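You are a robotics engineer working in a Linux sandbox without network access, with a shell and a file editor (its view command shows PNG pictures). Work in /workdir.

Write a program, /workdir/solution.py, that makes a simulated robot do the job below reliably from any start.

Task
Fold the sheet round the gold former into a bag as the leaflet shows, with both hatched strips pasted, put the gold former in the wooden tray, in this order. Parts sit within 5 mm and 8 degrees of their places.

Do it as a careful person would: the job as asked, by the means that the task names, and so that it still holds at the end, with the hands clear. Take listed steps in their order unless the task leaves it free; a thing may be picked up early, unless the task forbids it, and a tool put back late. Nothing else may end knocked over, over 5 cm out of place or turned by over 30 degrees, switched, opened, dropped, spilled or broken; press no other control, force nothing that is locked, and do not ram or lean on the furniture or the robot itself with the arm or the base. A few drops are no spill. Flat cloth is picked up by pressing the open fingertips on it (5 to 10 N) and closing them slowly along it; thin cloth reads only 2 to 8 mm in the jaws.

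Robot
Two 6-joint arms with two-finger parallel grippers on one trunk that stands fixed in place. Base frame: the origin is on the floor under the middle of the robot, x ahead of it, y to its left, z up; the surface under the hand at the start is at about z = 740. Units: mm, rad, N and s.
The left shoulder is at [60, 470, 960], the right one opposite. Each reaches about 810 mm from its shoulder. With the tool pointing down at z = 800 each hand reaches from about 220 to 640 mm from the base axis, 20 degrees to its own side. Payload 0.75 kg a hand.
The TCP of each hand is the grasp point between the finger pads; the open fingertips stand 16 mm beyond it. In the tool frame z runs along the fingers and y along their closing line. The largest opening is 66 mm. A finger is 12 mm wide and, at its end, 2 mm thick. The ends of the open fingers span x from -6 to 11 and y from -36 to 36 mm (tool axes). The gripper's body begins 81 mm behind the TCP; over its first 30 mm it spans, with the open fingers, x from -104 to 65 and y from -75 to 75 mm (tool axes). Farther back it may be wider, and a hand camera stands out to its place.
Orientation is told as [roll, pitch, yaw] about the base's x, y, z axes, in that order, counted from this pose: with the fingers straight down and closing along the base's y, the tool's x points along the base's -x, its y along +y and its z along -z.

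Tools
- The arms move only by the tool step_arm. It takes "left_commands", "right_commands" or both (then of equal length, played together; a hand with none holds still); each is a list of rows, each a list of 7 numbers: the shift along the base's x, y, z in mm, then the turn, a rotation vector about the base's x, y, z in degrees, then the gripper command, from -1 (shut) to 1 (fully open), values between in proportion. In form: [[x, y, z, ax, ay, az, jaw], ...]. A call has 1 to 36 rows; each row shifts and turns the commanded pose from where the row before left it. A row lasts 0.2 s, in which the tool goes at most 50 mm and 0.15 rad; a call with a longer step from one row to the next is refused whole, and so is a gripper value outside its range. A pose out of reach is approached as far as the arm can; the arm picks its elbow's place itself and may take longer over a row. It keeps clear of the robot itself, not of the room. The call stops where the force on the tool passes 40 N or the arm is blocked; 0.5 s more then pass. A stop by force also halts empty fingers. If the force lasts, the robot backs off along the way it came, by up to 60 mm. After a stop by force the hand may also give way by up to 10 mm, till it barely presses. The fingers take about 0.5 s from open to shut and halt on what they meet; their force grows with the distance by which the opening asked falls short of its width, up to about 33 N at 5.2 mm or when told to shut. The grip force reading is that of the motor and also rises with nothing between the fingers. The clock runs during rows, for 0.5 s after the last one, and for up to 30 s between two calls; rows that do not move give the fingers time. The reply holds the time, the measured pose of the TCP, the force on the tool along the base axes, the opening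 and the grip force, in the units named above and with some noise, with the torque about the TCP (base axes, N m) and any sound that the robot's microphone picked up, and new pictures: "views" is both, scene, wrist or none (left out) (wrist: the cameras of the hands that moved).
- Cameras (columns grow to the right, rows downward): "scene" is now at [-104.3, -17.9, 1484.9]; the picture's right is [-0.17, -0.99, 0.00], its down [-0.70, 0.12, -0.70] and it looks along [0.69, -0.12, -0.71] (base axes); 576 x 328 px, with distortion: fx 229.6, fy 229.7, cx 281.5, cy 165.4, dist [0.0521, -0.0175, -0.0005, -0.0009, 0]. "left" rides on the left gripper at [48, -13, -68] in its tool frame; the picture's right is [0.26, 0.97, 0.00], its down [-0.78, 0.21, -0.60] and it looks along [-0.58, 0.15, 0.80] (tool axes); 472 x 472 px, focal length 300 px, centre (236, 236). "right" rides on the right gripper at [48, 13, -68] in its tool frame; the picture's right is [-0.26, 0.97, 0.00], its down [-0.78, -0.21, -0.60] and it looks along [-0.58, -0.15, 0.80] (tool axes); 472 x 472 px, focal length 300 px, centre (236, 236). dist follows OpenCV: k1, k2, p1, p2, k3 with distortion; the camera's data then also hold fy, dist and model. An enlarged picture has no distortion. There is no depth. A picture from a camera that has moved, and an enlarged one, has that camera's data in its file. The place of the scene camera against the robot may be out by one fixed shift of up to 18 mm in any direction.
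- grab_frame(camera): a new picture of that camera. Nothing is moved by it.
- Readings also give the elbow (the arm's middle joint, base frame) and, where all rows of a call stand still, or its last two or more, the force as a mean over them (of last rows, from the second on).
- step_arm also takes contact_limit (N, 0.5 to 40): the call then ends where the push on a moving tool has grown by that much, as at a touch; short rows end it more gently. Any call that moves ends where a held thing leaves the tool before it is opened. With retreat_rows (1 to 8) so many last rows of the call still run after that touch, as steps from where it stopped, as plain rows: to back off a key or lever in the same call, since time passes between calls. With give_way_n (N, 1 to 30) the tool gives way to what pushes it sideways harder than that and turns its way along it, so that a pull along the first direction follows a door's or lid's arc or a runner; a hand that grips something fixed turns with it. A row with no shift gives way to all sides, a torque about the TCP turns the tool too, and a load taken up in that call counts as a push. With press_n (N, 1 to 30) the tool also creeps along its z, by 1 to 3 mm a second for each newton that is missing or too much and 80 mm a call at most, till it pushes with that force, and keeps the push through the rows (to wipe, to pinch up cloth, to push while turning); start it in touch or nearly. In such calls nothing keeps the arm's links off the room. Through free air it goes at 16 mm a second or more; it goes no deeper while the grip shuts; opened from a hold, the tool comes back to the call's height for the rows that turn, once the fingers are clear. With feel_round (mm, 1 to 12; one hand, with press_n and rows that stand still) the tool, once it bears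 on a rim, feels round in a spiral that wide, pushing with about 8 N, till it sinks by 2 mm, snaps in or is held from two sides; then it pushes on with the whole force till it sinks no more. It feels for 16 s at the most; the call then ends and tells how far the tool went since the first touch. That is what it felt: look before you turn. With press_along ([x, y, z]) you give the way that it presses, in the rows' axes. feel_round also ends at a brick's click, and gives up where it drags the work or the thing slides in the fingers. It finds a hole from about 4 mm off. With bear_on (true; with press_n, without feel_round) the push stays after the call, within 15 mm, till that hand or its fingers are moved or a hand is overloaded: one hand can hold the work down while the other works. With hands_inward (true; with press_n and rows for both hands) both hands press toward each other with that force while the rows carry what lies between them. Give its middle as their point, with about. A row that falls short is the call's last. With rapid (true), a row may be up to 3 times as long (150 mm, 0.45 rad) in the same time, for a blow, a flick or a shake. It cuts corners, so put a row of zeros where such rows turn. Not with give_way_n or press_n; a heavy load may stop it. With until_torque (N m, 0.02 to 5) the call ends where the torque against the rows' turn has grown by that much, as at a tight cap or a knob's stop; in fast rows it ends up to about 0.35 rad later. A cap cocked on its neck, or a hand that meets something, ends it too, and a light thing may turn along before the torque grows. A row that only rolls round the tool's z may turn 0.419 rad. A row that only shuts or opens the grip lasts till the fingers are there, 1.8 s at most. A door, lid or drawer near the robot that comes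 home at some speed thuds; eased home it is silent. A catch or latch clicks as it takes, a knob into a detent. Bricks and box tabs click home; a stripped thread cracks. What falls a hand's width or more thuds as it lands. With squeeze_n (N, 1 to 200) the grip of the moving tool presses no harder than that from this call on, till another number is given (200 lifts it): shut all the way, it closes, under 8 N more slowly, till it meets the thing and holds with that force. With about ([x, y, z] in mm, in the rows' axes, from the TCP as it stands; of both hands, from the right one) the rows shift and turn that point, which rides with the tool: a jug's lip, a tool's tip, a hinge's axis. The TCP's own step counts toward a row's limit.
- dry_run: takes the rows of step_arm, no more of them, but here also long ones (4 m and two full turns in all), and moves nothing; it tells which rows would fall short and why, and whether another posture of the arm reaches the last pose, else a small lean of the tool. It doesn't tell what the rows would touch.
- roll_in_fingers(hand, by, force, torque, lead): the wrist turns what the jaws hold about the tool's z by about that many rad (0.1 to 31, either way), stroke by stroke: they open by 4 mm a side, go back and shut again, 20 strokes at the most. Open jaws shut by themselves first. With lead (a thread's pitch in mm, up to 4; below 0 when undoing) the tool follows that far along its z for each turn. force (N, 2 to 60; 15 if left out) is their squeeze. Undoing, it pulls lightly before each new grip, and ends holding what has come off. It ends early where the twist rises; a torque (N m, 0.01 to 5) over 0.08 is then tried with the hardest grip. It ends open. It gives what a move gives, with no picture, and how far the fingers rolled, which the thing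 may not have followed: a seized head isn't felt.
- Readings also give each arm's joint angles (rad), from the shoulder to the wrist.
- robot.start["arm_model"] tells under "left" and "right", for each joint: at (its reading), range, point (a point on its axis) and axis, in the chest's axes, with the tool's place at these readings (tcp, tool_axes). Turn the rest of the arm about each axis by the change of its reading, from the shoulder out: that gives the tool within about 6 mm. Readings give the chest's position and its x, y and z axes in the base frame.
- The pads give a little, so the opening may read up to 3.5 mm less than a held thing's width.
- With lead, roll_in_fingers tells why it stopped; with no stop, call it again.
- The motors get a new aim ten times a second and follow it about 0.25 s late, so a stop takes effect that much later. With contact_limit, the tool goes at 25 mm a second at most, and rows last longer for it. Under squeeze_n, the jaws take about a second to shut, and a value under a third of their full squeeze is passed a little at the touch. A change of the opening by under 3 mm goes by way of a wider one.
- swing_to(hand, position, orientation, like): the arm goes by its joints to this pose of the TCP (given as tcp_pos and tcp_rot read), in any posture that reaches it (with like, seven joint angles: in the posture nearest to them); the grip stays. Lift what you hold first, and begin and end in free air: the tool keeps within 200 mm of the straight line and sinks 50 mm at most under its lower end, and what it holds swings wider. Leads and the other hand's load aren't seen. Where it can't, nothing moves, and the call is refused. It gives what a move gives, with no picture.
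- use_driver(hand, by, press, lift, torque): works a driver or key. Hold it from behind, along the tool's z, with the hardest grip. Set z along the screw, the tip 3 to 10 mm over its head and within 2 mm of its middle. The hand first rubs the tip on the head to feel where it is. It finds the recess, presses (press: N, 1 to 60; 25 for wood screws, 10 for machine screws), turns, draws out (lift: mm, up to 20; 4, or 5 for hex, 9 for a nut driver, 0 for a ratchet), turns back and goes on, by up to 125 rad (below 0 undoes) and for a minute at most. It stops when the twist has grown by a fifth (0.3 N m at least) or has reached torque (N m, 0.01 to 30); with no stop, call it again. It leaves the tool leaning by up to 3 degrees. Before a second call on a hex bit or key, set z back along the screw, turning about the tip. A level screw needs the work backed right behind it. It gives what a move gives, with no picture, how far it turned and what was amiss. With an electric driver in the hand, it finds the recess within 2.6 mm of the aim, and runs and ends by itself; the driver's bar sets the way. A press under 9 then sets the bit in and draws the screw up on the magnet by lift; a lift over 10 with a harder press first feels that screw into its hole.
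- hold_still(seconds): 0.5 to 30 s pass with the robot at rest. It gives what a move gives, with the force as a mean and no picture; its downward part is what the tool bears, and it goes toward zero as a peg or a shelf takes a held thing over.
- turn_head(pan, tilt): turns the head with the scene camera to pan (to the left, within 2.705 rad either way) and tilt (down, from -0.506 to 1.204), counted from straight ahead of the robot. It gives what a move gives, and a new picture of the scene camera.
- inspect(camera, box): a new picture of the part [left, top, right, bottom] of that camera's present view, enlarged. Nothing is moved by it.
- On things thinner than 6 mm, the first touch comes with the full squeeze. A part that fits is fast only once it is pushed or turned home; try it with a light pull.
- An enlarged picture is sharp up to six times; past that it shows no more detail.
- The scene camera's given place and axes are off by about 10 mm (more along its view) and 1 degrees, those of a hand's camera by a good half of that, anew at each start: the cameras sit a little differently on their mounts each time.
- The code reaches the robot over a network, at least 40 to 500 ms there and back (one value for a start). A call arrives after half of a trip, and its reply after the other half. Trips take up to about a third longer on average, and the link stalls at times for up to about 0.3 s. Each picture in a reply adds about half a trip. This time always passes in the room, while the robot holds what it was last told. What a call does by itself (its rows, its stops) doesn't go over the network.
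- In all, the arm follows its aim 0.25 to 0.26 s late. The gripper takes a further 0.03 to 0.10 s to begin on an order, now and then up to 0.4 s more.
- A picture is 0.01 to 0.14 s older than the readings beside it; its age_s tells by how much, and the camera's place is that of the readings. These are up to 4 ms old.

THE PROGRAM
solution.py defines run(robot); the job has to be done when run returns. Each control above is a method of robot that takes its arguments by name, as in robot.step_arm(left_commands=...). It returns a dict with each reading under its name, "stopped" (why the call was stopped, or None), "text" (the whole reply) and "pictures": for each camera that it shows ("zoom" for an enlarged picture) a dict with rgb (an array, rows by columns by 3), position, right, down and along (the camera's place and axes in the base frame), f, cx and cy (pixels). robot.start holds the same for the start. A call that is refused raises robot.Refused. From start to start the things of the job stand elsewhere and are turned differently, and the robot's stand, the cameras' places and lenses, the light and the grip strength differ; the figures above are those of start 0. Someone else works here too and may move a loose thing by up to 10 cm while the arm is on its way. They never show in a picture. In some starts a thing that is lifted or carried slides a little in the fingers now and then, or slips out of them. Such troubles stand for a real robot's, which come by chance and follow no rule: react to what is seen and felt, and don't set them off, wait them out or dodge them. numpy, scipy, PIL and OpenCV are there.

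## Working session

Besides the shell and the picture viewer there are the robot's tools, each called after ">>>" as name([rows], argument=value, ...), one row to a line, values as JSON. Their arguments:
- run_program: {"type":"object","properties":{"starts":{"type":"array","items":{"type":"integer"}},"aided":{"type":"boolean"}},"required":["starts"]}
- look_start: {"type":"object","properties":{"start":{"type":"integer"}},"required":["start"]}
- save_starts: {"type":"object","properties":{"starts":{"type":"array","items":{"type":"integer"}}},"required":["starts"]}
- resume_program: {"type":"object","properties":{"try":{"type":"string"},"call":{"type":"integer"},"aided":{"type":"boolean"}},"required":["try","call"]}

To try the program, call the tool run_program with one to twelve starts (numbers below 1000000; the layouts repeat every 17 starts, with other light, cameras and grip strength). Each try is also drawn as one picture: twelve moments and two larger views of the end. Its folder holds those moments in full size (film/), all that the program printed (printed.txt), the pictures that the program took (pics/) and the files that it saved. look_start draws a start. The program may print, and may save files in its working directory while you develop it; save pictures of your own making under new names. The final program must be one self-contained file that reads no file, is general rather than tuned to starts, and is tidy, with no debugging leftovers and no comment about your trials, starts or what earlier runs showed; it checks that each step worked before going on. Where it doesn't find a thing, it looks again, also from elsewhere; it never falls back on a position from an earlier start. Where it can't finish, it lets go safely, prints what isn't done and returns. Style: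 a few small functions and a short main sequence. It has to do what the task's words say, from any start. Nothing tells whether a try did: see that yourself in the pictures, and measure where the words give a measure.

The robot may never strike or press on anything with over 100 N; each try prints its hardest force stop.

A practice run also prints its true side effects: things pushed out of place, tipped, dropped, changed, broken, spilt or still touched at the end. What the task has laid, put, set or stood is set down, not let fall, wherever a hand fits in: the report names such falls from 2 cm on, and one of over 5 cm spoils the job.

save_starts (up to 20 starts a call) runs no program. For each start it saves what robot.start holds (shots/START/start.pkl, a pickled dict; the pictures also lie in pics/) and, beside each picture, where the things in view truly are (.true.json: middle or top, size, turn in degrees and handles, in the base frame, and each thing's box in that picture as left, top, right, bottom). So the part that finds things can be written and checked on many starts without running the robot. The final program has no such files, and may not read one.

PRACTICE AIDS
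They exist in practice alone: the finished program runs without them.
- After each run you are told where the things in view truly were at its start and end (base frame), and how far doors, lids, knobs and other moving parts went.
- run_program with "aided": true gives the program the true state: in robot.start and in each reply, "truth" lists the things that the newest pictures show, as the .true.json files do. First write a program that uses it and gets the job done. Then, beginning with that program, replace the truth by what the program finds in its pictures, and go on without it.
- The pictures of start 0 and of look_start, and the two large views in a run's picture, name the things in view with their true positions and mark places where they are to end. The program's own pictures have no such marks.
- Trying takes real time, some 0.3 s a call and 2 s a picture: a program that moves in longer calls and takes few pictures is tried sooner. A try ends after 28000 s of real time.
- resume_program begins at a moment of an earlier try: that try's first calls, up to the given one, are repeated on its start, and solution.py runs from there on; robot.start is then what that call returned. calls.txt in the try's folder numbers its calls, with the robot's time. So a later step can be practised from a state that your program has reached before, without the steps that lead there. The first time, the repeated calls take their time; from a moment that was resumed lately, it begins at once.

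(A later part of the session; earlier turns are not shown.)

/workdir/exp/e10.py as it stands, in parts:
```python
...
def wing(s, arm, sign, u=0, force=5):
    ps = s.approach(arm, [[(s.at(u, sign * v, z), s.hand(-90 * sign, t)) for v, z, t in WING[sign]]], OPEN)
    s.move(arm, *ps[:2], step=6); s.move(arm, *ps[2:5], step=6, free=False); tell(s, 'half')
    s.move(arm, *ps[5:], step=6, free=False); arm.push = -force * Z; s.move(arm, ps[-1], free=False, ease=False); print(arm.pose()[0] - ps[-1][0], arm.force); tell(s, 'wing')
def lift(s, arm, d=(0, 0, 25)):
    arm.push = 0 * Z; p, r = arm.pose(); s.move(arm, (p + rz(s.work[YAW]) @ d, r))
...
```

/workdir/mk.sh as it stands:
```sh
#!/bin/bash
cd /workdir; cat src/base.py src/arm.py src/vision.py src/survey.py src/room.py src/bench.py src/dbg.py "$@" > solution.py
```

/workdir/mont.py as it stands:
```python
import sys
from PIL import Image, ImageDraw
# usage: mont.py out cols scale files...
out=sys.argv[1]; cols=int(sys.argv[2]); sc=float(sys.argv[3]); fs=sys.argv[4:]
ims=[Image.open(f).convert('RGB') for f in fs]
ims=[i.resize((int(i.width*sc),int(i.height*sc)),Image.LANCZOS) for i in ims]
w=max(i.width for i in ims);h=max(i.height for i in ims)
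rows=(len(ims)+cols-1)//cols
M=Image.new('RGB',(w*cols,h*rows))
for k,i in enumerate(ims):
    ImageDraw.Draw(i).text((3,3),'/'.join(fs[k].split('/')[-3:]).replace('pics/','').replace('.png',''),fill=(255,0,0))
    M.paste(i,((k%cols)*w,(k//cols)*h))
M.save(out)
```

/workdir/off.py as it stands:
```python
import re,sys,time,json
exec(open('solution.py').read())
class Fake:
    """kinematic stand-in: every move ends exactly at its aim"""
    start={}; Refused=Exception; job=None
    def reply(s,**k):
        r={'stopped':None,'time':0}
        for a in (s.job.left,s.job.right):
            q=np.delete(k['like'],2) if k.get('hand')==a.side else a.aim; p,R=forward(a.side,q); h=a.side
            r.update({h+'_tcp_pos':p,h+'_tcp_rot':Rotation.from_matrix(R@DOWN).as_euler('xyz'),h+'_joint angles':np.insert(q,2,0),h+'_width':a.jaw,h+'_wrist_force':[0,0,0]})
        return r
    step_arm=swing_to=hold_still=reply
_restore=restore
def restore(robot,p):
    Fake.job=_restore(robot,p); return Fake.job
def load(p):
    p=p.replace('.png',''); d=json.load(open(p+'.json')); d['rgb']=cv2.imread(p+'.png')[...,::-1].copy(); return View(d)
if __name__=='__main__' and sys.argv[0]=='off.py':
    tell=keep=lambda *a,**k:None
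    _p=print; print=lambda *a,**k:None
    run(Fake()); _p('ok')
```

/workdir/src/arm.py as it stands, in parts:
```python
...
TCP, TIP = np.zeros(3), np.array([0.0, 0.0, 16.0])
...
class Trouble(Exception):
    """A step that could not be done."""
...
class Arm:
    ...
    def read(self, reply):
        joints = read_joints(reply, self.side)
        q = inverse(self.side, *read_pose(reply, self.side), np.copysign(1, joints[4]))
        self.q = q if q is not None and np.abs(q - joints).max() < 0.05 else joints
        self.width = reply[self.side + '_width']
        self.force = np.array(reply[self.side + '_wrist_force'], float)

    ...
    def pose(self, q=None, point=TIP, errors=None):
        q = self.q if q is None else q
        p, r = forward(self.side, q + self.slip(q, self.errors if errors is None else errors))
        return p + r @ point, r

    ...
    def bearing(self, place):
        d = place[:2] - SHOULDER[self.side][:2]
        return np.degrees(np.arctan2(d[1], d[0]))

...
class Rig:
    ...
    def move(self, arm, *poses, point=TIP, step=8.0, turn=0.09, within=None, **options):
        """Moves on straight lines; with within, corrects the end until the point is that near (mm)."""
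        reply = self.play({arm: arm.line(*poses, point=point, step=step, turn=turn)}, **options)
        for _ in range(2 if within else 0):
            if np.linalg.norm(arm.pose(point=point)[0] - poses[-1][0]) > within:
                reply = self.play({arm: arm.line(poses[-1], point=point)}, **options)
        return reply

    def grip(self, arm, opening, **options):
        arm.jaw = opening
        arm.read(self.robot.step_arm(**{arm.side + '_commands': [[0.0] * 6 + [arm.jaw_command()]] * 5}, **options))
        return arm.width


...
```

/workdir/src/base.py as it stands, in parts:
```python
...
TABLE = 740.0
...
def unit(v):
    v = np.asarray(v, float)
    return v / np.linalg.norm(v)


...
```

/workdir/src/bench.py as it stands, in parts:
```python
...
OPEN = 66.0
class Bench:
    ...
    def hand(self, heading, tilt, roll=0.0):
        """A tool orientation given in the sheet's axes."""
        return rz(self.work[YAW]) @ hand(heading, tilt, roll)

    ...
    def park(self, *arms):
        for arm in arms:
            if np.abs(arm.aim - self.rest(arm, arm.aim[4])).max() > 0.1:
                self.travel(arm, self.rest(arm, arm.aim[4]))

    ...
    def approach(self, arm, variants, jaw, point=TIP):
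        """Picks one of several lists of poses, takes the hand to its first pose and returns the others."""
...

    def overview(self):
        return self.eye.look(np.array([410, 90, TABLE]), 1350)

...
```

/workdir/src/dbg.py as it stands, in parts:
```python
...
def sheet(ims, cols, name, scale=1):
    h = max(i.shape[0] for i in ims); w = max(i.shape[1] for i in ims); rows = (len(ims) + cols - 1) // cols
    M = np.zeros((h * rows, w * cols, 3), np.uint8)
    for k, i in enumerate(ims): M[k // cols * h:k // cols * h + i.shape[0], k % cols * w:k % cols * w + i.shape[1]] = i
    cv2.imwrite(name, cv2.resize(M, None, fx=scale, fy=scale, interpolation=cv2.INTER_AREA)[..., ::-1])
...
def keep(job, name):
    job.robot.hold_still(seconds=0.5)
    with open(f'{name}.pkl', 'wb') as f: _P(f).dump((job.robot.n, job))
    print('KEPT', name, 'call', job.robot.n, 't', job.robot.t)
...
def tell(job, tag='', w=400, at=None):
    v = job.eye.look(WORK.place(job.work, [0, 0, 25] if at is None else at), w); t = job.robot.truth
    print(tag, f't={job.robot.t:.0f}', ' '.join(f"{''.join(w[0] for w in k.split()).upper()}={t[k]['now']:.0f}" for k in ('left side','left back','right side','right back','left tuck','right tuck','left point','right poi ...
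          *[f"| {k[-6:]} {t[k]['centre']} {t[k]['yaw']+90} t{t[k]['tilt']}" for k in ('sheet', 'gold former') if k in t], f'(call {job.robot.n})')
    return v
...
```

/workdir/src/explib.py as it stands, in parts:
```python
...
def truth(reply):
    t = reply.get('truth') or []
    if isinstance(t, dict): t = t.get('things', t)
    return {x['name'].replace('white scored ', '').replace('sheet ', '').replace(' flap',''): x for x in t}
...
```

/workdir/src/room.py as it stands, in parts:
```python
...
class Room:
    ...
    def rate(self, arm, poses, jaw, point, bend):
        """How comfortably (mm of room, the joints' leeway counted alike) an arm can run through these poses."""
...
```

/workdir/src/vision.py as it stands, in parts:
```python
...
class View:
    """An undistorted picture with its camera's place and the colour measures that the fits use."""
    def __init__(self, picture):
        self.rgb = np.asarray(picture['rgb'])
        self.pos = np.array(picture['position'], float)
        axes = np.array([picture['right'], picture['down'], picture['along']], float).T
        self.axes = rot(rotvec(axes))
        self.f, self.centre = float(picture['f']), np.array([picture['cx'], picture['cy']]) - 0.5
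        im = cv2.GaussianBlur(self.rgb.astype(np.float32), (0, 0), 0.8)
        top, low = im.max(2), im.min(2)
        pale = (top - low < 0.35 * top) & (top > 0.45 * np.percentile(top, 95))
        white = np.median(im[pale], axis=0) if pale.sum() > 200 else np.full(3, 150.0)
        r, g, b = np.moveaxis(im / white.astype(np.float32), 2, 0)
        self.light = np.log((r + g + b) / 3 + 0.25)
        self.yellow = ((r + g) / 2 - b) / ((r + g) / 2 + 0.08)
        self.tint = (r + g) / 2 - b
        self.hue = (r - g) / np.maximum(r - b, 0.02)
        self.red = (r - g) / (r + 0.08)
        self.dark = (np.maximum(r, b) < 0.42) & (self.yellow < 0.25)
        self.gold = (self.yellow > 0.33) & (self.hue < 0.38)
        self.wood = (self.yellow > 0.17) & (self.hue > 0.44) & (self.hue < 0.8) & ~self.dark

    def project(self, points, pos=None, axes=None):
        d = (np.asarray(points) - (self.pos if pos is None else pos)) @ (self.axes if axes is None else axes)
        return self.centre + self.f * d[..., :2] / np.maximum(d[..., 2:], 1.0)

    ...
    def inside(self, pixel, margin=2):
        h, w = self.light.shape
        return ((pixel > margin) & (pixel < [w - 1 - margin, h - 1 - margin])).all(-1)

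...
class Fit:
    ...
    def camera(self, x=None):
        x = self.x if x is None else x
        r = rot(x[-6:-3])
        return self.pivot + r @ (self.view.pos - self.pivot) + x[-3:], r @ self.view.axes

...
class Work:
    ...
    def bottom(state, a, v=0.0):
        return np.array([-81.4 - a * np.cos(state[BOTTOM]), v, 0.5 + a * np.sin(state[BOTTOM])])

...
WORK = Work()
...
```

View /workdir/pics/m1.png

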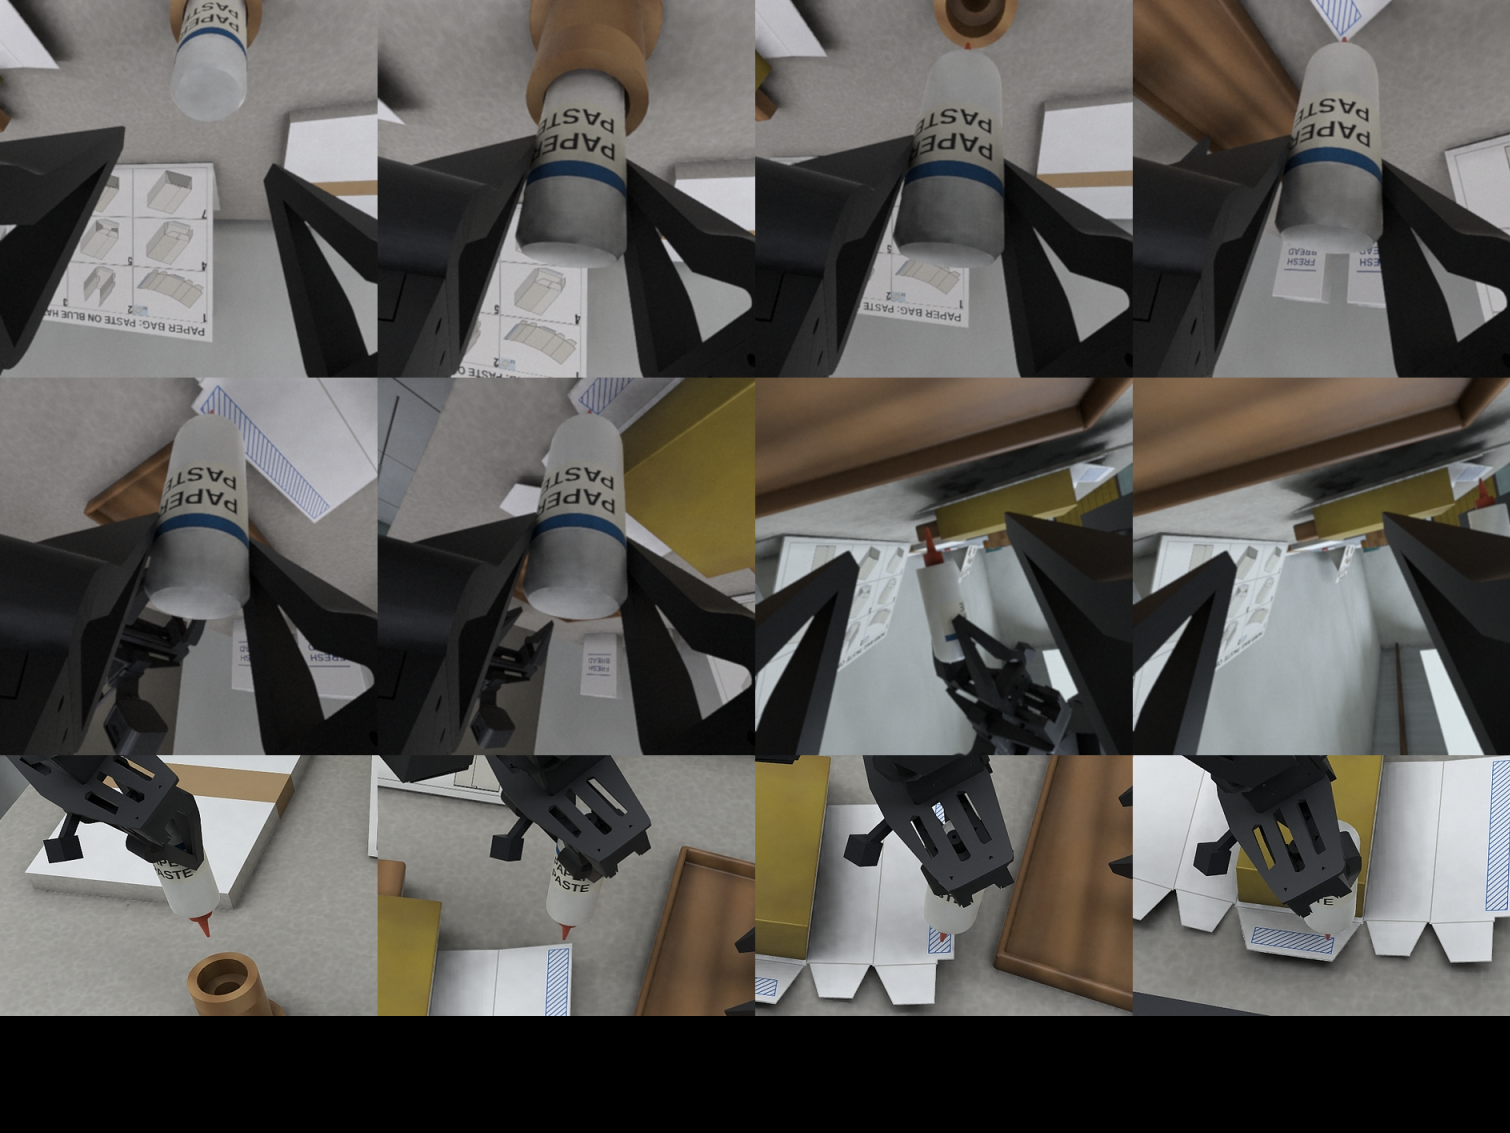

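```bash
cd /workdir && cat > src/bottle.py <<'E'


# ---------------------------------------------------------------- the paste bottle

BOTTLE_RADIUS, BAND_TO_NOZZLE = 19.2, 100.0


def largest_patch(mask, thinnest):
    """Pixels (column, row) of the largest patch of a mask."""
    mask = cv2.morphologyEx(mask.astype(np.uint8), cv2.MORPH_OPEN, np.ones((thinnest, thinnest)))
    count, labels, stats, _ = cv2.connectedComponentsWithStats(mask)
    if count < 2:
        return np.zeros((0, 2))
    return np.argwhere(labels == 1 + stats[1:, cv2.CC_STAT_AREA].argmax())[:, ::-1]


def band_centre(view, axis):
    """Middle of the bottle's blue band, from its apparent width, given the bottle's direction; None if not seen."""
    pixels = largest_patch(view.blue, 5)
    if len(pixels) < 250 or not view.inside(pixels).all():
        return None
    rays = view.ray(pixels)
    ahead = unit(np.cross(np.cross(axis, rays.mean(0)), axis))
    aside = np.cross(axis, ahead)
    angle = np.arctan2(rays @ aside, rays @ ahead)
    middle, half = (angle.max() + angle.min()) / 2, np.ptp(angle) / 2
    far = BOTTLE_RADIUS / np.sin(half)
    depth = far * np.cos(angle - middle) - np.sqrt(np.abs(BOTTLE_RADIUS ** 2 - (far * np.sin(angle - middle)) ** 2))
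    along = depth * (rays @ axis) / np.hypot(rays @ aside, rays @ ahead)
    if np.std(along) > 4:
        return None
    return view.pos + far * (ahead * np.cos(middle) + aside * np.sin(middle)) + np.median(along) * axis
E
python - <<'E'
import re
s=open('/workdir/src/vision.py').read()
s=s.replace("        self.red = (r - g) / (r + 0.08)\n","        self.red = (r - g > 0.33 * (r + 0.08)) & (self.hue > 0.8)\n        self.blue = b - r > 0.35 * (b + 0.08)\n")
open('/workdir/src/vision.py','w').write(s)
E
sed -i 's#src/bench.py#src/bench.py src/bottle.py#' mk.sh; ./mk.sh exp/e10.py exp/r.py
cat > t.py <<'E'
exec(open('off.py').read())
D=pickle.load(open('runs/024_start0/bottle.pkl','rb')); j=restore(Fake(),'runs/021_start0/posed.pkl'); L=j.left; ims=[]
for d in D:
    v=View(d['left']); v.pos,v.axes=L.camera(d['q'],L.errors)
    c=band_centre(v,-Z); px=largest_patch(v.red,1); t=None
    if len(px):
        ray=v.ray(px[px[:,1]==px[:,1].min()].mean(0)); k=((c-v.pos)[:2]@ray[:2])/(ray[:2]@ray[:2]); t=v.pos+k*ray
    print(d['tag'],c,c-d['truth']['centre']+63*Z,len(px),None if t is None else t-c)
    im=v.rgb.copy(); im[v.blue]=(0,255,255); im[v.red]=(0,255,0); ims.append(im[:300,130:370])
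sheet(ims,7,'pics/m1.png')
E
python t.py
```

```text
Traceback (most recent call last):
  File "/workdir/t.py", line 8, in <module>
    print(d['tag'],c,c-d['truth']['centre']+63*Z,len(px),None if t is None else t-c)
                     ~^~~~~~~~~~~~~~~~~~~~~
TypeError: unsupported operand type(s) for -: 'NoneType' and 'list'
```

View /workdir/pics/m1.png

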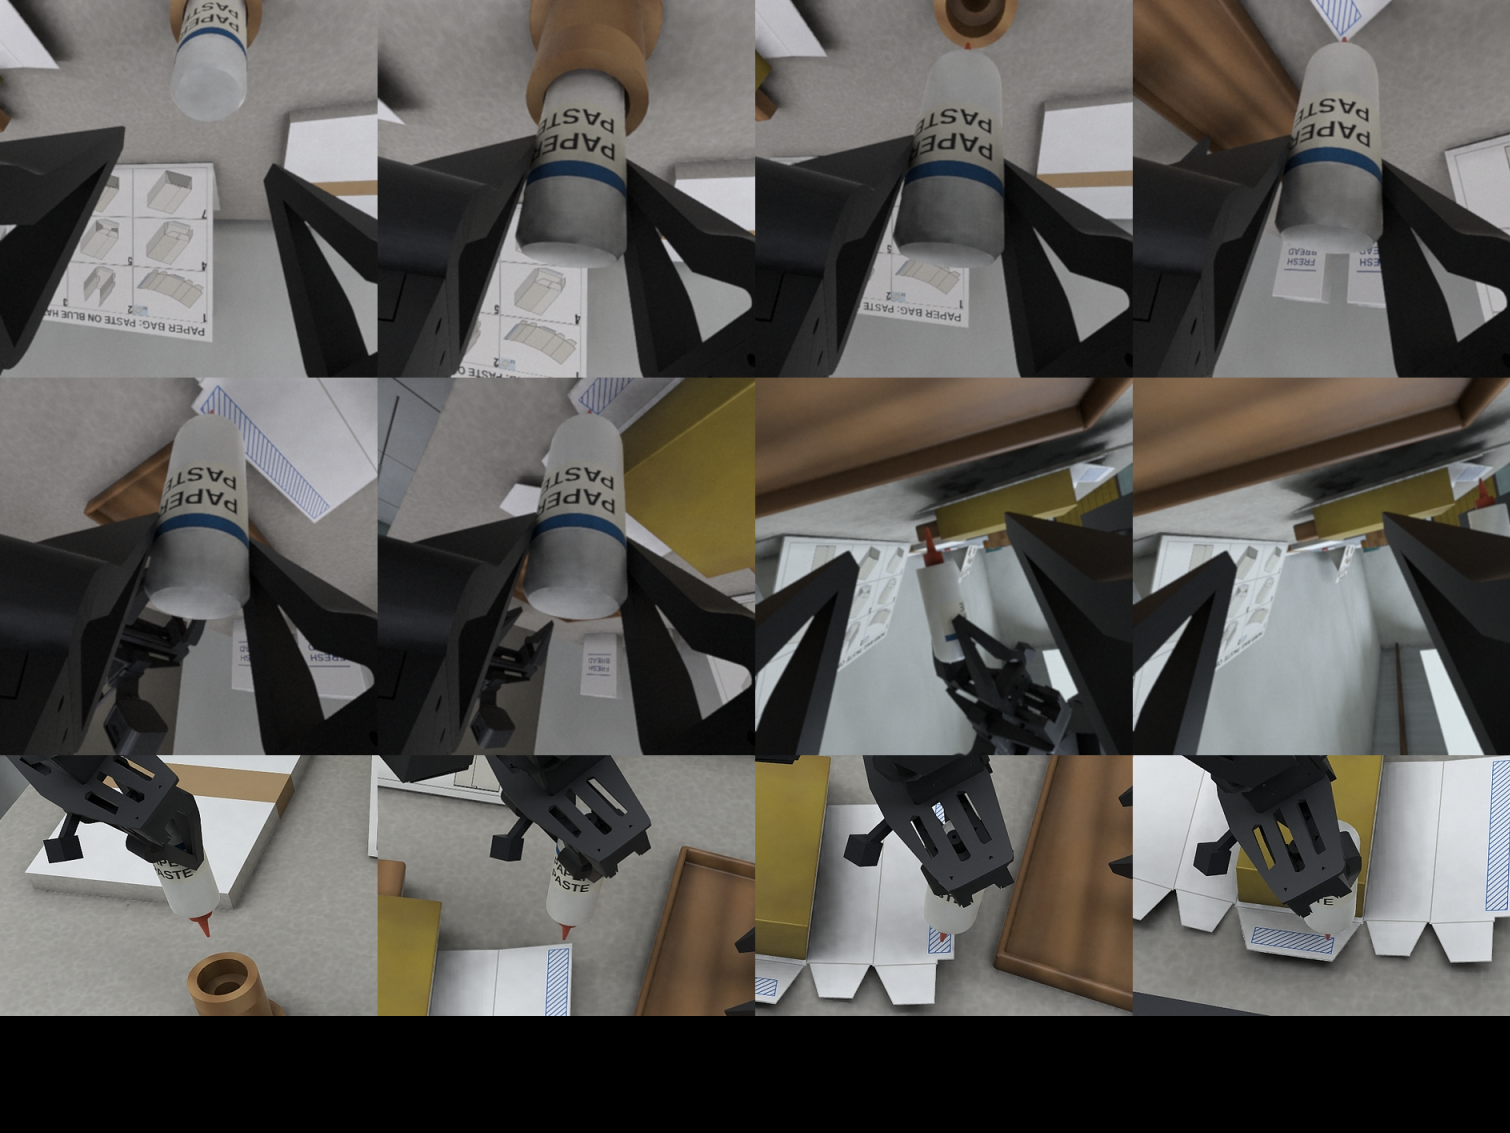

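```bash
cd /workdir && sed -i "s/    if len(px):/    if c is None: c=np.zeros(3)\n    if len(px):/" t.py && python t.py && echo done
```

```text
above [0. 0. 0.] [-430. -430. -758.] 0 None
round [426.  431.4 858.6] [ -4.    1.4 100.6] 0 None
shut [425.  430.7 859.6] [ -5.    1.7 101.6] 0 None
up [424.7 430.  962.4] [ -4.3   1.  101.4] 4 [  -0.1   -0.2 -102. ]
side [471.9 -41.5 882.1] [ 1.9 -0.5 99.1] 6 [  -1.3   -1.6 -107.4]
side2 [330.5 -46.5 877.4] [ 0.5 -1.5 99.4] 0 None
bottom [280.1  73.2 863.4] [-0.9 -1.8 99.4] 0 None
done
```

```bash
cd /workdir
cat >> src/bottle.py <<'E'


def sight_nozzle(bench, arm, axis):
    """Nozzle and direction of the held bottle in the tool's axes, from the hand camera; None if it is not there."""
    view = bench.hand_view(arm, on_tool=True)
    for _ in range(3):
        band = band_centre(view, axis)
        if band is None or np.linalg.norm(np.cross(band, axis)) > 20:
            return None
        expected = view.project(band + BAND_TO_NOZZLE * axis)
        red = np.argwhere(view.red)[:, ::-1]
        red = red[np.linalg.norm(red - expected, axis=1) < 22]
        if len(red) >= 8:
            reach = red @ unit(expected - view.project(band))
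            ray = unit(view.ray(red[reach > reach.max() - 1].mean(0)))
            nearest = (band - view.pos) @ ray
            beyond = np.sqrt(BAND_TO_NOZZLE ** 2 - np.sum((view.pos + nearest * ray - band) ** 2))
            axis = unit(view.pos + (nearest + beyond) * ray - band)
    return band + BAND_TO_NOZZLE * axis, axis


def strip(state, name, along, across=0.0):
    """A point of a hatched strip: along and across run from -1 to 1."""
    along, across = np.asarray(along, float)[..., None], np.asarray(across, float)[..., None]
    if name == 'side':
        root, outward, _ = WORK.wing(state, -1)[1]
        return WORK.place(state, root + (50.6 + 8.1 * across) * outward + (2.7 + 73 * along) * [1, 0, 0])
    root, outward = WORK.bottom(state, 0), WORK.bottom(state, 1) - WORK.bottom(state, 0)
    return WORK.place(state, root + (31.4 + 9 * across) * outward + 30 * along * [0, 1, 0])


class Bottle:
    """The paste bottle in the left hand, from its holder and back."""
    GRIP_LEVEL, REST_LEVEL, CARRY_LEVEL, LEAN = TABLE + 104, TABLE + 18, TABLE + 95, 30

    def __init__(self, bench):
        self.bench, self.arm = bench, bench.left
        self.home = np.r_[bench.room.holder[:2], self.REST_LEVEL]
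        self.heading = self.nozzle = self.axis = None

    def take(self):
        bench, arm = self.bench, self.arm
        place = np.r_[self.home[:2], self.GRIP_LEVEL]
        turns = [hand(arm.bearing(place) + a, self.LEAN) for a in (-20, 0, -40, 20, -60, -80)]
        (_, r), = bench.approach(arm, [[(place + 80 * Z - 30 * r[:, 2], r), (place, r)] for r in turns], OPEN, TCP)
        for back in (35, 0):
            band = band_centre(bench.hand_view(arm), -Z)
            print('band', band)  # DBG
            if band is None or abs(band[2] - BAND_TO_NOZZLE - self.REST_LEVEL) > 12:
                raise Trouble('the paste bottle is not in its holder')
            place[:2] = self.home[:2] = band[:2]
            bench.move(arm, (place - back * r[:, 2], r), point=TCP, within=2)
        bench.grip(arm, 0)
        self.heading, self.axis = np.degrees(np.arctan2(r[1, 2], r[0, 2])), -Z @ arm.pose()[1]
        self.watch()

    def watch(self):
        """Looks how the bottle lies in the fingers now. Returns how far (mm) its nozzle has slid."""
        seen = sight_nozzle(self.bench, self.arm, self.axis) if self.arm.width > 25 else None
        if seen is None:
            raise Trouble('the paste bottle is not in the hand')
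        slid = 0 if self.nozzle is None else np.linalg.norm(seen[0] - self.nozzle)
        self.nozzle, self.axis = seen
        t = self.bench.robot.truth.get('paste bottle'); print('nozzle', self.nozzle, self.axis * 57, self.arm.pose(point=self.nozzle)[0] - t['centre'] + 63 * Z if t else '')  # DBG
        return slid

    def carry(self, *places, heading, **options):
        """Takes the nozzle through places with the bottle upright."""
        r = hand(heading, np.degrees(np.arctan2(self.axis[0], self.axis[2])))
        self.bench.move(self.arm, *[(p, r) for p in places], point=self.nozzle, **options)

    def hover(self, place, heading):
        here = self.arm.pose(point=self.nozzle)[0]
        over = [np.r_[p[:2], self.CARRY_LEVEL] for p in (here, place)]
        self.carry(over[0], heading=self.facing(), free=False)
        self.carry(over[1], heading=heading, step=16)
        self.watch()
        for _ in range(3):
            self.carry(place, heading=heading, within=1.5)
            if self.watch() < 2.5:
                break

    def facing(self):
        ahead = self.arm.pose()[1][:, 2]
        return np.degrees(np.arctan2(ahead[1], ahead[0]))

    def draw(self, start, end):
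        heading = self.arm.bearing((start + end) / 2)
        self.hover(start + 14 * Z, heading)
        self.carry(start - 2 * Z, end - 2 * Z, end + 14 * Z, heading=heading, step=4, free=False)

    def put_back(self):
        bench, arm = self.bench, self.arm
        self.hover(self.home + 62 * Z, self.heading)
        self.carry(self.home + Z, heading=self.heading, step=5, free=False)
        bench.grip(arm, OPEN)
        p, r = arm.pose()
        bench.move(arm, (p + 70 * Z - 20 * r[:, 2], r))
E
python - <<'E'
s=open('/workdir/src/bench.py').read()
s=s.replace('''    def overview(self):''','''    def hand_view(self, arm, on_tool=False):
        """A new picture of a hand's camera, placed in the base frame or in the tool's axes."""
        view = View(self.robot.grab_frame(camera=arm.side)['pictures'][arm.side])
        view.pos, view.axes = arm.camera(None if on_tool else arm.q, arm.errors)
        return view

    def overview(self):''')
open('/workdir/src/bench.py','w').write(s)
E
cat > exp/r.py <<'E'
def run(robot):
    j = restore(robot, '/workdir/runs/021_start0/posed.pkl'); L = j.left; R = j.right
    tell(j, 'before', 380)
    b = Bottle(j); b.take()
    b.draw(*strip(j.work, 'side', (0.94, -0.94))); tell(j, 'side')
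    b.draw(*strip(j.work, 'bottom', (-0.86, 0.86))); tell(j, 'bottom')
    b.put_back(); tell(j, 'pasted', 380); keep(j, 'pasted')
    wing(j, L, 1); wing(j, R, -1); j.robot.hold_still(seconds=2)
    lift(j, R); lift(j, L); j.park(L, R); tell(j, 'both up'); keep(j, 'tube')
E
./mk.sh exp/e10.py exp/r.py
```

```text
(no output)
```

>>> resume_program(try="021_start0", call=55, aided=true)

```text
start 0: the program crashed; ended at 220 s after 3 calls; force stops 0; side effects: none; picture: runs/025_start0/film.png
truly, at the start (base frame, mm): white scored sheet middle [352.0, 237.0, 740.0], turned -88.0 degrees; gold former middle [386.0, 238.0, 765.0], turned -88.0 degrees; tray top [466.0, -188.0, 745.0], turned -100.0 degrees; white scored sheet right point flap middle [262.0, 106.0, 759.0], turned to -0.0 degrees (shut 90.0, open 0.0); white scored sheet right back flap middle [358.0, 108.0, 760.0], turned to 6.4 degrees (shut 90.0, open 0.0); paste bottle middle [430.0, 430.0, 821.0], turned -90.0 degrees; white scored sheet right tuck flap middle [263.0, 158.0, 746.0], turned to -0.0 degrees (shut 90.0, open 0.0); white scored sheet right side flap middle [357.0, 162.0, 746.0], turned to 11.4 degrees (shut 90.0, open 0.0); white scored sheet left back flap middle [348.0, 365.0, 760.0], turned to 6.4 degrees (shut 90.0, open 0.0); white scored sheet left point flap middle [251.0, 359.0, 759.0], turned to -0.0 degrees (shut 90.0, open 0.0); white scored sheet left side flap middle [351.0, 311.0, 745.0], turned to 11.4 degrees (shut 90.0, open 0.0); white scored sheet left tuck flap middle [257.0, 307.0, 745.0], turned to -0.0 degrees (shut 90.0, open 0.0); white scored sheet bottom flap middle [250.0, 233.0, 748.0], turned to 19.9 degrees (shut 90.0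, open 0.0); wooden tray middle [466.0, -188.0, 750.0], turned -100.0 degrees
truly, at the end (base frame, mm): white scored sheet middle [392.0, 104.0, 740.0], turned -88.0 degrees; gold former middle [425.0, 105.0, 765.0], turned -88.0 degrees; tray top [466.0, -188.0, 745.0], turned -100.0 degrees; paste bottle middle [430.0, 430.0, 821.0], turned -90.0 degrees; white scored sheet left back flap middle [388.0, 232.0, 760.0], turned to 6.4 degrees (shut 90.0, open 0.0); white scored sheet left point flap middle [291.0, 227.0, 759.0], turned to -0.0 degrees (shut 90.0, open 0.0); white scored sheet left side flap middle [390.0, 179.0, 746.0], turned to 11.6 degrees (shut 90.0, open 0.0); white scored sheet left tuck flap middle [297.0, 176.0, 746.0], turned to -0.0 degrees (shut 90.0, open 0.0); banded paper ream middle [740.0, 610.0, 751.0], turned 2.0 degrees; white scored sheet bottom flap middle [289.0, 101.0, 748.0], turned to 19.9 degrees (shut 90.0, open 0.0); leaflet middle [763.0, 179.0, 873.0], turned -92.0 degrees
truly, parts that move: white scored sheet right point flap turns from 90 (shut) to 0 (open) degrees: -0 at the start, -0 to -0 on the way, -0 at the end; white scored sheet right back flap turns from 90 (shut) to 0 (open) degrees: 6.4 at the start, 6.4 to 6.4 on the way, 6.4 at the end; white scored sheet right tuck flap turns from 90 (shut) to 0 (open) degrees: -0 at the start, -0 to -0 on the way, -0 at the end; white scored sheet right side flap turns from 90 (shut) to 0 (open) degrees: 11.4 at the start, 11.4 to 11.4 on the way, 11.4 at the end; white scored sheet left back flap turns from 90 (shut) to 0 (open) degrees: 6.4 at the start, 6.4 to 6.4 on the way, 6.4 at the end; white scored sheet left point flap turns from 90 (shut) to 0 (open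) degrees: -0 at the start, -0 to -0 on the way, -0 at the end; white scored sheet left side flap turns from 90 (shut) to 0 (open) degrees: 11.4 at the start, 11.4 to 11.6 on the way, 11.6 at the end; white scored sheet left tuck flap turns from 90 (shut) to 0 (open) degrees: -0 at the start, -0 to -0 on the way, -0 at the end
before t=216 LB=6 LP=-0 | sheet [392.0, 104.0, 740.0] 2.0 t0 | former [425.0, 105.0, 765.0] 2.0 t0 (call 56)
band None
Traceback (most recent call last):
  File "solution.py", line 1186, in run
    b = Bottle(j); b.take()
                   ~~~~~~^^
  File "solution.py", line 1048, in take
    raise Trouble('the paste bottle is not in its holder')
<run_path>.Trouble: the paste bottle is not in its holder
```

```bash
cd /workdir && sed -i 's/(place + 80 \* Z - 30 \* r\[:, 2\], r)/(place - 95 * r[:, 2], r)/; s/for back in (35, 0)/for back in (55, 0)/' src/bottle.py && ./mk.sh exp/e10.py exp/r.py
```

```text
(no output)
```

>>> resume_program(try="021_start0", call=55, aided=true)

```text
start 0: the program crashed; ended at 221 s after 3 calls; force stops 0; side effects: none; picture: runs/026_start0/film.png
truly, at the start (base frame, mm): white scored sheet middle [352.0, 237.0, 740.0], turned -88.0 degrees; gold former middle [386.0, 238.0, 765.0], turned -88.0 degrees; tray top [466.0, -188.0, 745.0], turned -100.0 degrees; white scored sheet right point flap middle [262.0, 106.0, 759.0], turned to -0.0 degrees (shut 90.0, open 0.0); white scored sheet right back flap middle [358.0, 108.0, 760.0], turned to 6.4 degrees (shut 90.0, open 0.0); paste bottle middle [430.0, 430.0, 821.0], turned -90.0 degrees; white scored sheet right tuck flap middle [263.0, 158.0, 746.0], turned to -0.0 degrees (shut 90.0, open 0.0); white scored sheet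 right side flap middle [357.0, 162.0, 746.0], turned to 11.4 degrees (shut 90.0, open 0.0); white scored sheet left back flap middle [348.0, 365.0, 760.0], turned to 6.4 degrees (shut 90.0, open 0.0); white scored sheet left point flap middle [251.0, 359.0, 759.0], turned to -0.0 degrees (shut 90.0, open 0.0); white scored sheet left side flap middle [351.0, 311.0, 745.0], turned to 11.4 degrees (shut 90.0, open 0.0); white scored sheet left tuck flap middle [257.0, 307.0, 745.0], turned to -0.0 degrees (shut 90.0, open 0.0); white scored sheet bottom flap middle [250.0, 233.0, 748.0], turned to 19.9 degrees (shut 90.0, open 0.0); wooden tray middle [466.0, -188.0, 750.0], turned -100.0 degrees
truly, at the end (base frame, mm): white scored sheet middle [392.0, 104.0, 740.0], turned -88.0 degrees; gold former middle [425.0, 105.0, 765.0], turned -88.0 degrees; tray top [466.0, -188.0, 745.0], turned -100.0 degrees; paste bottle middle [430.0, 430.0, 821.0], turned -90.0 degrees; white scored sheet left back flap middle [388.0, 232.0, 760.0], turned to 6.4 degrees (shut 90.0, open 0.0); white scored sheet left point flap middle [291.0, 227.0, 759.0], turned to -0.0 degrees (shut 90.0, open 0.0); white scored sheet left side flap middle [390.0, 179.0, 746.0], turned to 11.6 degrees (shut 90.0, open 0.0); white scored sheet left tuck flap middle [297.0, 176.0, 746.0], turned to -0.0 degrees (shut 90.0, open 0.0); banded paper ream middle [740.0, 610.0, 751.0], turned 2.0 degrees; white scored sheet bottom flap middle [289.0, 101.0, 748.0], turned to 19.9 degrees (shut 90.0, open 0.0)
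truly, parts that move: white scored sheet right point flap turns from 90 (shut) to 0 (open) degrees: -0 at the start, -0 to -0 on the way, -0 at the end; white scored sheet right back flap turns from 90 (shut) to 0 (open) degrees: 6.4 at the start, 6.4 to 6.4 on the way, 6.4 at the end; white scored sheet right tuck flap turns from 90 (shut) to 0 (open) degrees: -0 at the start, -0 to -0 on the way, -0 at the end; white scored sheet right side flap turns from 90 (shut) to 0 (open) degrees: 11.4 at the start, 11.4 to 11.4 on the way, 11.4 at the end; white scored sheet left back flap turns from 90 (shut) to 0 (open) degrees: 6.4 at the start, 6.4 to 6.4 on the way, 6.4 at the end; white scored sheet left point flap turns from 90 (shut) to 0 (open) degrees: -0 at the start, -0 to -0 on the way, -0 at the end; white scored sheet left side flap turns from 90 (shut) to 0 (open) degrees: 11.4 at the start, 11.4 to 11.6 on the way, 11.6 at the end; white scored sheet left tuck flap turns from 90 (shut) to 0 (open) degrees: -0 at the start, -0 to -0 on the way, -0 at the end
before t=216 LB=6 LP=-0 | sheet [392.0, 104.0, 740.0] 2.0 t0 | former [425.0, 105.0, 765.0] 2.0 t0 (call 56)
band [477.5 387.6 791.1]
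Traceback (most recent call last):
  File "solution.py", line 1186, in run
    b = Bottle(j); b.take()
                   ~~~~~~^^
  File "solution.py", line 1048, in take
    raise Trouble('the paste bottle is not in its holder')
<run_path>.Trouble: the paste bottle is not in its holder
```

```bash
cd /workdir && cat > t.py <<'E'
exec(open('off.py').read())
import glob
v=load(sorted(glob.glob('runs/026_start0/pics/*left.png'))[-1]); im=v.rgb.copy(); im[v.blue]=(0,255,255); px=largest_patch(v.blue,5); im[px[:,1],px[:,0]]=(255,0,0)
sheet([v.rgb[:220,150:370],im[:220,150:370]],2,'pics/m1.png',2)
E
python t.py
```

```text
(no output)
```

View /workdir/pics/m1.png

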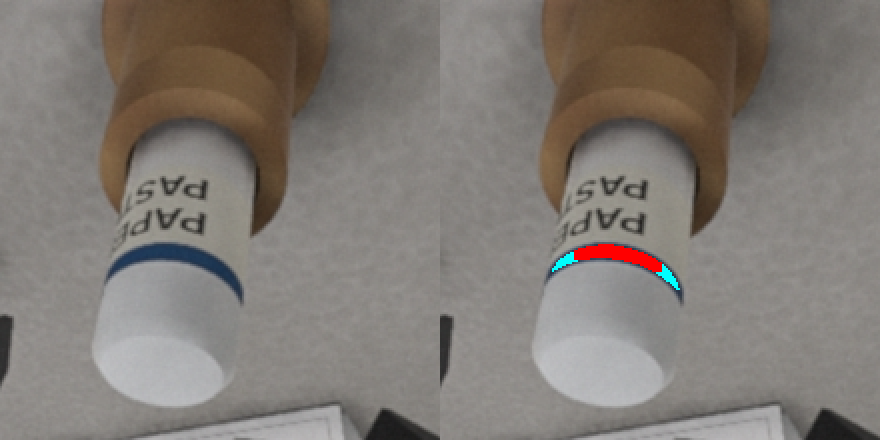

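```bash
cd /workdir && python - <<'E'
s=open('/workdir/src/bottle.py').read()
a=s.index('def largest_patch'); b=s.index('def sight_nozzle')
s=s[:a]+'''def thickest_patch(mask):
    """Pixels (column, row) of the patch of a mask that has the largest solid core."""
    labels = cv2.connectedComponents(cv2.morphologyEx(mask.astype(np.uint8), cv2.MORPH_OPEN, np.ones((3, 3))))[1]
    core = labels[cv2.erode(mask.astype(np.uint8), np.ones((4, 4))) > 0]
    return np.argwhere(labels == (np.bincount(core).argmax() if len(core) else -1))[:, ::-1]


def band_centre(view, axis, level=None):
    """Middle of the bottle's blue band, given the bottle's direction: by the band's height, or else by its width."""
    pixels = thickest_patch(view.blue)
    if len(pixels) < 150:
        return None
    rays = view.ray(pixels)
    ahead = unit(np.cross(np.cross(axis, rays.mean(0)), axis))
    aside = np.cross(axis, ahead)
    angle, slope = np.arctan2(rays @ aside, rays @ ahead), rays @ axis / np.hypot(rays @ aside, rays @ ahead)
    middle = (angle.max() + angle.min()) / 2
    cos, sin = np.cos(angle - middle), np.sin(angle - middle)
    if level is None:
        far = BOTTLE_RADIUS / sin.max()
        along = np.median(slope * (far * cos - np.sqrt(np.abs(BOTTLE_RADIUS ** 2 - (far * sin) ** 2))))
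    else:
        along = view.pos[2] - level
        far = np.median(along / slope * cos + np.sqrt(np.abs(BOTTLE_RADIUS ** 2 - (along / slope * sin) ** 2)))
    if not 0.6 < far * sin.max() / BOTTLE_RADIUS < 1.2:
        return None
    return view.pos + far * (ahead * np.cos(middle) + aside * np.sin(middle)) + along * axis


'''+s[b:]
s=s.replace("band_centre(bench.hand_view(arm), -Z)","band_centre(bench.hand_view(arm), -Z, self.REST_LEVEL + BAND_TO_NOZZLE)").replace("if band is None or abs(band[2] - BAND_TO_NOZZLE - self.REST_LEVEL) > 12:","if band is None:")
open('/workdir/src/bottle.py','w').write(s)
E
./mk.sh exp/e10.py exp/r.py
cat > t.py <<'E'
exec(open('off.py').read())
D=pickle.load(open('runs/024_start0/bottle.pkl','rb')); j=restore(Fake(),'runs/021_start0/posed.pkl'); L=j.left; ims=[]
for d in D:
    v=View(d['left']); v.pos,v.axes=L.camera(d['q'],L.errors)
    print(d['tag'],band_centre(v,-Z,858),band_centre(v,-Z), d['truth']['centre'])
class F2(Fake):
    def grab_frame(s,camera): return {'pictures':{'left':D[2]['left']}}
j=restore(F2(),'runs/021_start0/posed.pkl'); bc=band_centre
band_centre=lambda v,a,l=None: bc(v,a) if l is None else np.r_[425,431,858.]
b=Bottle(j); b.take(); b.draw(*strip(j.work, 'side', (0.94, -0.94))); b.draw(*strip(j.work, 'bottom', (-0.86, 0.86))); b.put_back(); tell=lambda *a:0; wing(j,j.left,1)
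E
python t.py
```

```text
above [424.5 432.5 858. ] [449.3 427.1 807. ] [430.0, 430.0, 821.0]
round [426.8 431.2 858. ] [425.8 431.4 858.8] [430.0, 430.0, 821.0]
shut [427.2 430.4 858. ] [424.4 431.  860.1] [430.0, 429.0, 821.0]
up None [424.1 430.3 962.9] [429.0, 429.0, 924.0]
side None [469.9 -39.9 884.2] [470.0, -41.0, 846.0]
side2 None [329.7 -45.2 878.8] [330.0, -45.0, 841.0]
bottom [284.1  68.9 858. ] [279.5  74.  864.3] [281.0, 75.0, 827.0]
band [425. 431. 858.]
band [425. 431. 858.]Traceback (most recent call last):
  File "/workdir/t.py", line 10, in <module>
    b=Bottle(j); b.take(); b.draw(*strip(j.work, 'side', (0.94, -0.94))); b.draw(*strip(j.work, 'bottom', (-0.86, 0.86))); b.put_back(); tell=lambda *a:0; wing(j,j.left,1)
                 ~~~~~~^^
  File "<string>", line 1055, in take
  File "<string>", line 1061, in watch
Trouble: the paste bottle is not in the hand
```

```bash
cd /workdir && sed -i 's/19.2, 100.0/19.2, 101.0/' src/bottle.py && sed -i "s/h+'_width':a.jaw/h+'_width':a.jaw or 30/" off.py && ./mk.sh exp/e10.py exp/r.py && python t.py | tail -3
```

```text
nozzle [47.4  0.4 84.3] [28.5 -0.  49.4] 
nozzle [47.4  0.4 84.3] [28.5 -0.  49.4] 
nozzle [47.4  0.4 84.3] [28.5 -0.  49.4] Traceback (most recent call last):
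  File "/workdir/t.py", line 10, in <module>
    b=Bottle(j); b.take(); b.draw(*strip(j.work, 'side', (0.94, -0.94))); b.draw(*strip(j.work, 'bottom', (-0.86, 0.86))); b.put_back(); tell=lambda *a:0; wing(j,j.left,1)
                                                                          ~~~~~~^^^^^^^^^^^^^^^^^^^^^^^^^^^^^^^^^^^^^^^^^
  File "<string>", line 1090, in draw
  File "<string>", line 1070, in carry
  File "<string>", line 272, in move
  File "<string>", line 193, in line
Trouble: the left arm does not reach [276. 128. 765.]
```

```bash
cd /workdir && python - <<'E'
s=open('/workdir/src/bottle.py').read()
s=s.replace("for a in (-20, 0, -40, 20, -60, -80)]","for a in self.ASIDE]")
s=s.replace("TABLE + 95, 30\n","TABLE + 95, 30\n    ASIDE = (-40, -20, -60, -5)  # headings off the arm's plane, which keep the wrist from going straight\n")
s=s.replace('''        r = hand(heading, np.degrees(np.arctan2(self.axis[0], self.axis[2])))
        self.bench.move(self.arm, *[(p, r) for p in places], point=self.nozzle, **options)
''','''        self.bench.move(self.arm, *self.upright(places, heading), point=self.nozzle, **options)

    def upright(self, places, heading):
        return [(p, hand(heading, np.degrees(np.arctan2(self.axis[0], self.axis[2])))) for p in places]
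''')
s=s.replace('''        heading = self.arm.bearing((start + end) / 2)
''','''        def room(heading):
            return min(self.bench.room.rate(self.arm, self.upright((start, end), heading), 38, self.nozzle, None), 15)
        heading = max(self.arm.bearing((start + end) / 2) + self.ASIDE, key=room)
''')
open('/workdir/src/bottle.py','w').write(s)
E
./mk.sh exp/e10.py exp/r.py && python t.py | tail -1
```

```text
[0. 0. 0.] [0. 0. 0.]
```

>>> resume_program(try="021_start0", call=55, aided=true)

```text
start 0: the program ran to its end; ended at 366 s after 62 calls; force stops 0; side effects: none; picture: runs/027_start0/film.png
truly, at the start (base frame, mm): white scored sheet middle [352.0, 237.0, 740.0], turned -88.0 degrees; gold former middle [386.0, 238.0, 765.0], turned -88.0 degrees; tray top [466.0, -188.0, 745.0], turned -100.0 degrees; white scored sheet right point flap middle [262.0, 106.0, 759.0], turned to -0.0 degrees (shut 90.0, open 0.0); white scored sheet right back flap middle [358.0, 108.0, 760.0], turned to 6.4 degrees (shut 90.0, open 0.0); paste bottle middle [430.0, 430.0, 821.0], turned -90.0 degrees; white scored sheet right tuck flap middle [263.0, 158.0, 746.0], turned to -0.0 degrees (shut 90.0, open 0.0); white scored sheet right side flap middle [357.0, 162.0, 746.0], turned to 11.4 degrees (shut 90.0, open 0.0); white scored sheet left back flap middle [348.0, 365.0, 760.0], turned to 6.4 degrees (shut 90.0, open 0.0); white scored sheet left point flap middle [251.0, 359.0, 759.0], turned to -0.0 degrees (shut 90.0, open 0.0); white scored sheet left side flap middle [351.0, 311.0, 745.0], turned to 11.4 degrees (shut 90.0, open 0.0); white scored sheet left tuck flap middle [257.0, 307.0, 745.0], turned to -0.0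 degrees (shut 90.0, open 0.0); white scored sheet bottom flap middle [250.0, 233.0, 748.0], turned to 19.9 degrees (shut 90.0, open 0.0); wooden tray middle [466.0, -188.0, 750.0], turned -100.0 degrees
truly, at the end (base frame, mm): white scored sheet middle [393.0, 85.0, 740.0], turned -88.0 degrees; gold former middle [427.0, 84.0, 765.0], turned -88.0 degrees; tray top [466.0, -188.0, 745.0], turned -100.0 degrees; paste bottle middle [428.0, 430.0, 821.0], turned -90.0 degrees; white scored sheet left back flap middle [390.0, 182.0, 805.0], turned to 9.4 degrees (shut 90.0, open 0.0); white scored sheet left point flap middle [294.0, 177.0, 804.0], turned to -0.0 degrees (shut 90.0, open 0.0)
truly, parts that move: white scored sheet right point flap turns from 90 (shut) to 0 (open) degrees: -0 at the start, -0 to -0 on the way, -0 at the end; white scored sheet right back flap turns from 90 (shut) to 0 (open) degrees: 6.4 at the start, 4 to 6.4 on the way, 4.8 at the end; white scored sheet right tuck flap turns from 90 (shut) to 0 (open) degrees: -0 at the start, -0 to -0 on the way, -0 at the end; white scored sheet right side flap turns from 90 (shut) to 0 (open) degrees: 11.4 at the start, 1.7 to 11.8 on the way, 6.6 at the end; white scored sheet left back flap turns from 90 (shut) to 0 (open) degrees: 6.4 at the start, 6.4 to 15.2 on the way, 9.4 at the end; white scored sheet left point flap turns from 90 (shut) to 0 (open) degrees: -0 at the start, -0 to -0 on the way, -0 at the end; white scored sheet left side flap turns from 90 (shut) to 0 (open) degrees: 11.4 at the start, 11.4 to 92.8 on the way, 50.5 at the end; white scored sheet left tuck flap turns from 90 (shut) to 0 (open) degrees: -0 at the start, -0 to -0 on the way, -0 at the end
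before t=216 LB=6 LP=-0 | sheet [392.0, 104.0, 740.0] 2.0 t0 | former [425.0, 105.0, 765.0] 2.0 t0 (call 56)
band [424.  430.4 859. ]
band [425.1 430.4 859. ]
nozzle [42.2  0.7 73. ] [28.4  0.  49.4] [-4.9  0.6  1.2]
nozzle [45.2 -0.  71.4] [29.6 -0.2 48.7] [-3.   3.7  1.4]
nozzle [45.2  0.  71.4] [29.7 -0.1 48.7] [-2.3  2.6  1.1]
side t=256 LS=12 LB=6 RS=11 RB=5 LT=-0 RT=-0 LP=-0 RP=-0 B=20 | sheet [392.0, 104.0, 740.0] 2.0 t0 | former [425.0, 105.0, 765.0] 2.0 t0 (call 74)
nozzle [45.3 -0.1 71.4] [29.7 -0.2 48.6] [-3.7  0.4  1.4]
nozzle [45.2  0.  71.5] [29.7 -0.2 48.7] [-4.  -0.2  1. ]
bottom t=274 LS=12 LB=6 RS=11 RB=5 LT=-0 RT=-0 LP=-0 RP=-0 B=16 | sheet [392.0, 104.0, 740.0] 2.0 t0 | former [425.0, 105.0, 765.0] 2.0 t0 (call 83)
nozzle [39.6  1.5 74.1] [27.   0.5 50.2] [-1.9 -1.7  1. ]
nozzle [39.3  1.3 73.8] [26.7  0.3 50.4] [-3.9  0.9  1.8]
pasted t=295 LS=12 LB=6 RS=11 RB=5 LT=-0 RT=-0 LP=-0 RP=-0 B=16 | sheet [392.0, 104.0, 740.0] 2.0 t0 | former [425.0, 105.0, 765.0] 2.0 t0 (call 93)
KEPT pasted call 94 t 296.4
half t=311 LS=54 LB=15 RS=11 RB=5 LT=-0 RT=-0 LP=-0 RP=-0 B=16 | sheet [392.0, 96.0, 740.0] 2.0 t0 | former [425.0, 97.0, 765.0] 2.0 t0 (call 98)
[ 2.1  0.6 -1.2] [-0.2  2.   1.9]
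wing t=316 LS=93 LB=13 RS=11 RB=5 LT=-0 RT=-0 LP=-0 RP=-0 B=16 | sheet [394.0, 85.0, 740.0] 2.0 t0 | former [427.0, 85.0, 765.0] 2.0 t0 (call 101)
half t=333 LS=93 LB=14 RS=7 RB=5 LT=-0 RT=-0 LP=-0 RP=-0 B=16 | sheet [394.0, 85.0, 740.0] 2.0 t0 | former [427.0, 85.0, 765.0] 2.0 t0 (call 105)
[ 1.  -1.3 -1. ] [ 4.6  4.7 -0.1]
wing t=339 LS=93 LB=14 RS=7 RB=5 LT=-0 RT=-0 LP=-0 RP=-0 B=16 | sheet [394.0, 85.0, 740.0] 2.0 t0 | former [427.0, 85.0, 765.0] 2.0 t0 (call 108)
both up t=365 LS=50 LB=9 RS=7 RB=5 LT=-0 RT=-0 LP=-0 RP=-0 B=16 | sheet [393.0, 85.0, 740.0] 2.0 t0 | former [427.0, 84.0, 765.0] 2.0 t0 (call 116)
KEPT tube call 117 t 365.9
```

```bash
cd /workdir && ls runs/027_start0/pics/*.png | tr '\n' ' ' | sed 's#runs/027_start0/pics/##g'; python mont.py pics/m1.png 3 1 $(ls runs/027_start0/pics/*zoom.png | tail -6 | head -1) $(ls runs/027_start0/pics/*left.png | tail -3 | head -2)
```

```text
085_zoom.png 087_left.png 092_left.png 095_left.png 099_left.png 102_left.png 106_zoom.png 109_left.png 113_left.png 116_zoom.png 119_left.png 122_left.png 127_zoom.png 133_zoom.png 136_zoom.png 141_zoom.png 144_zoom.png 154_zoom.png 
```

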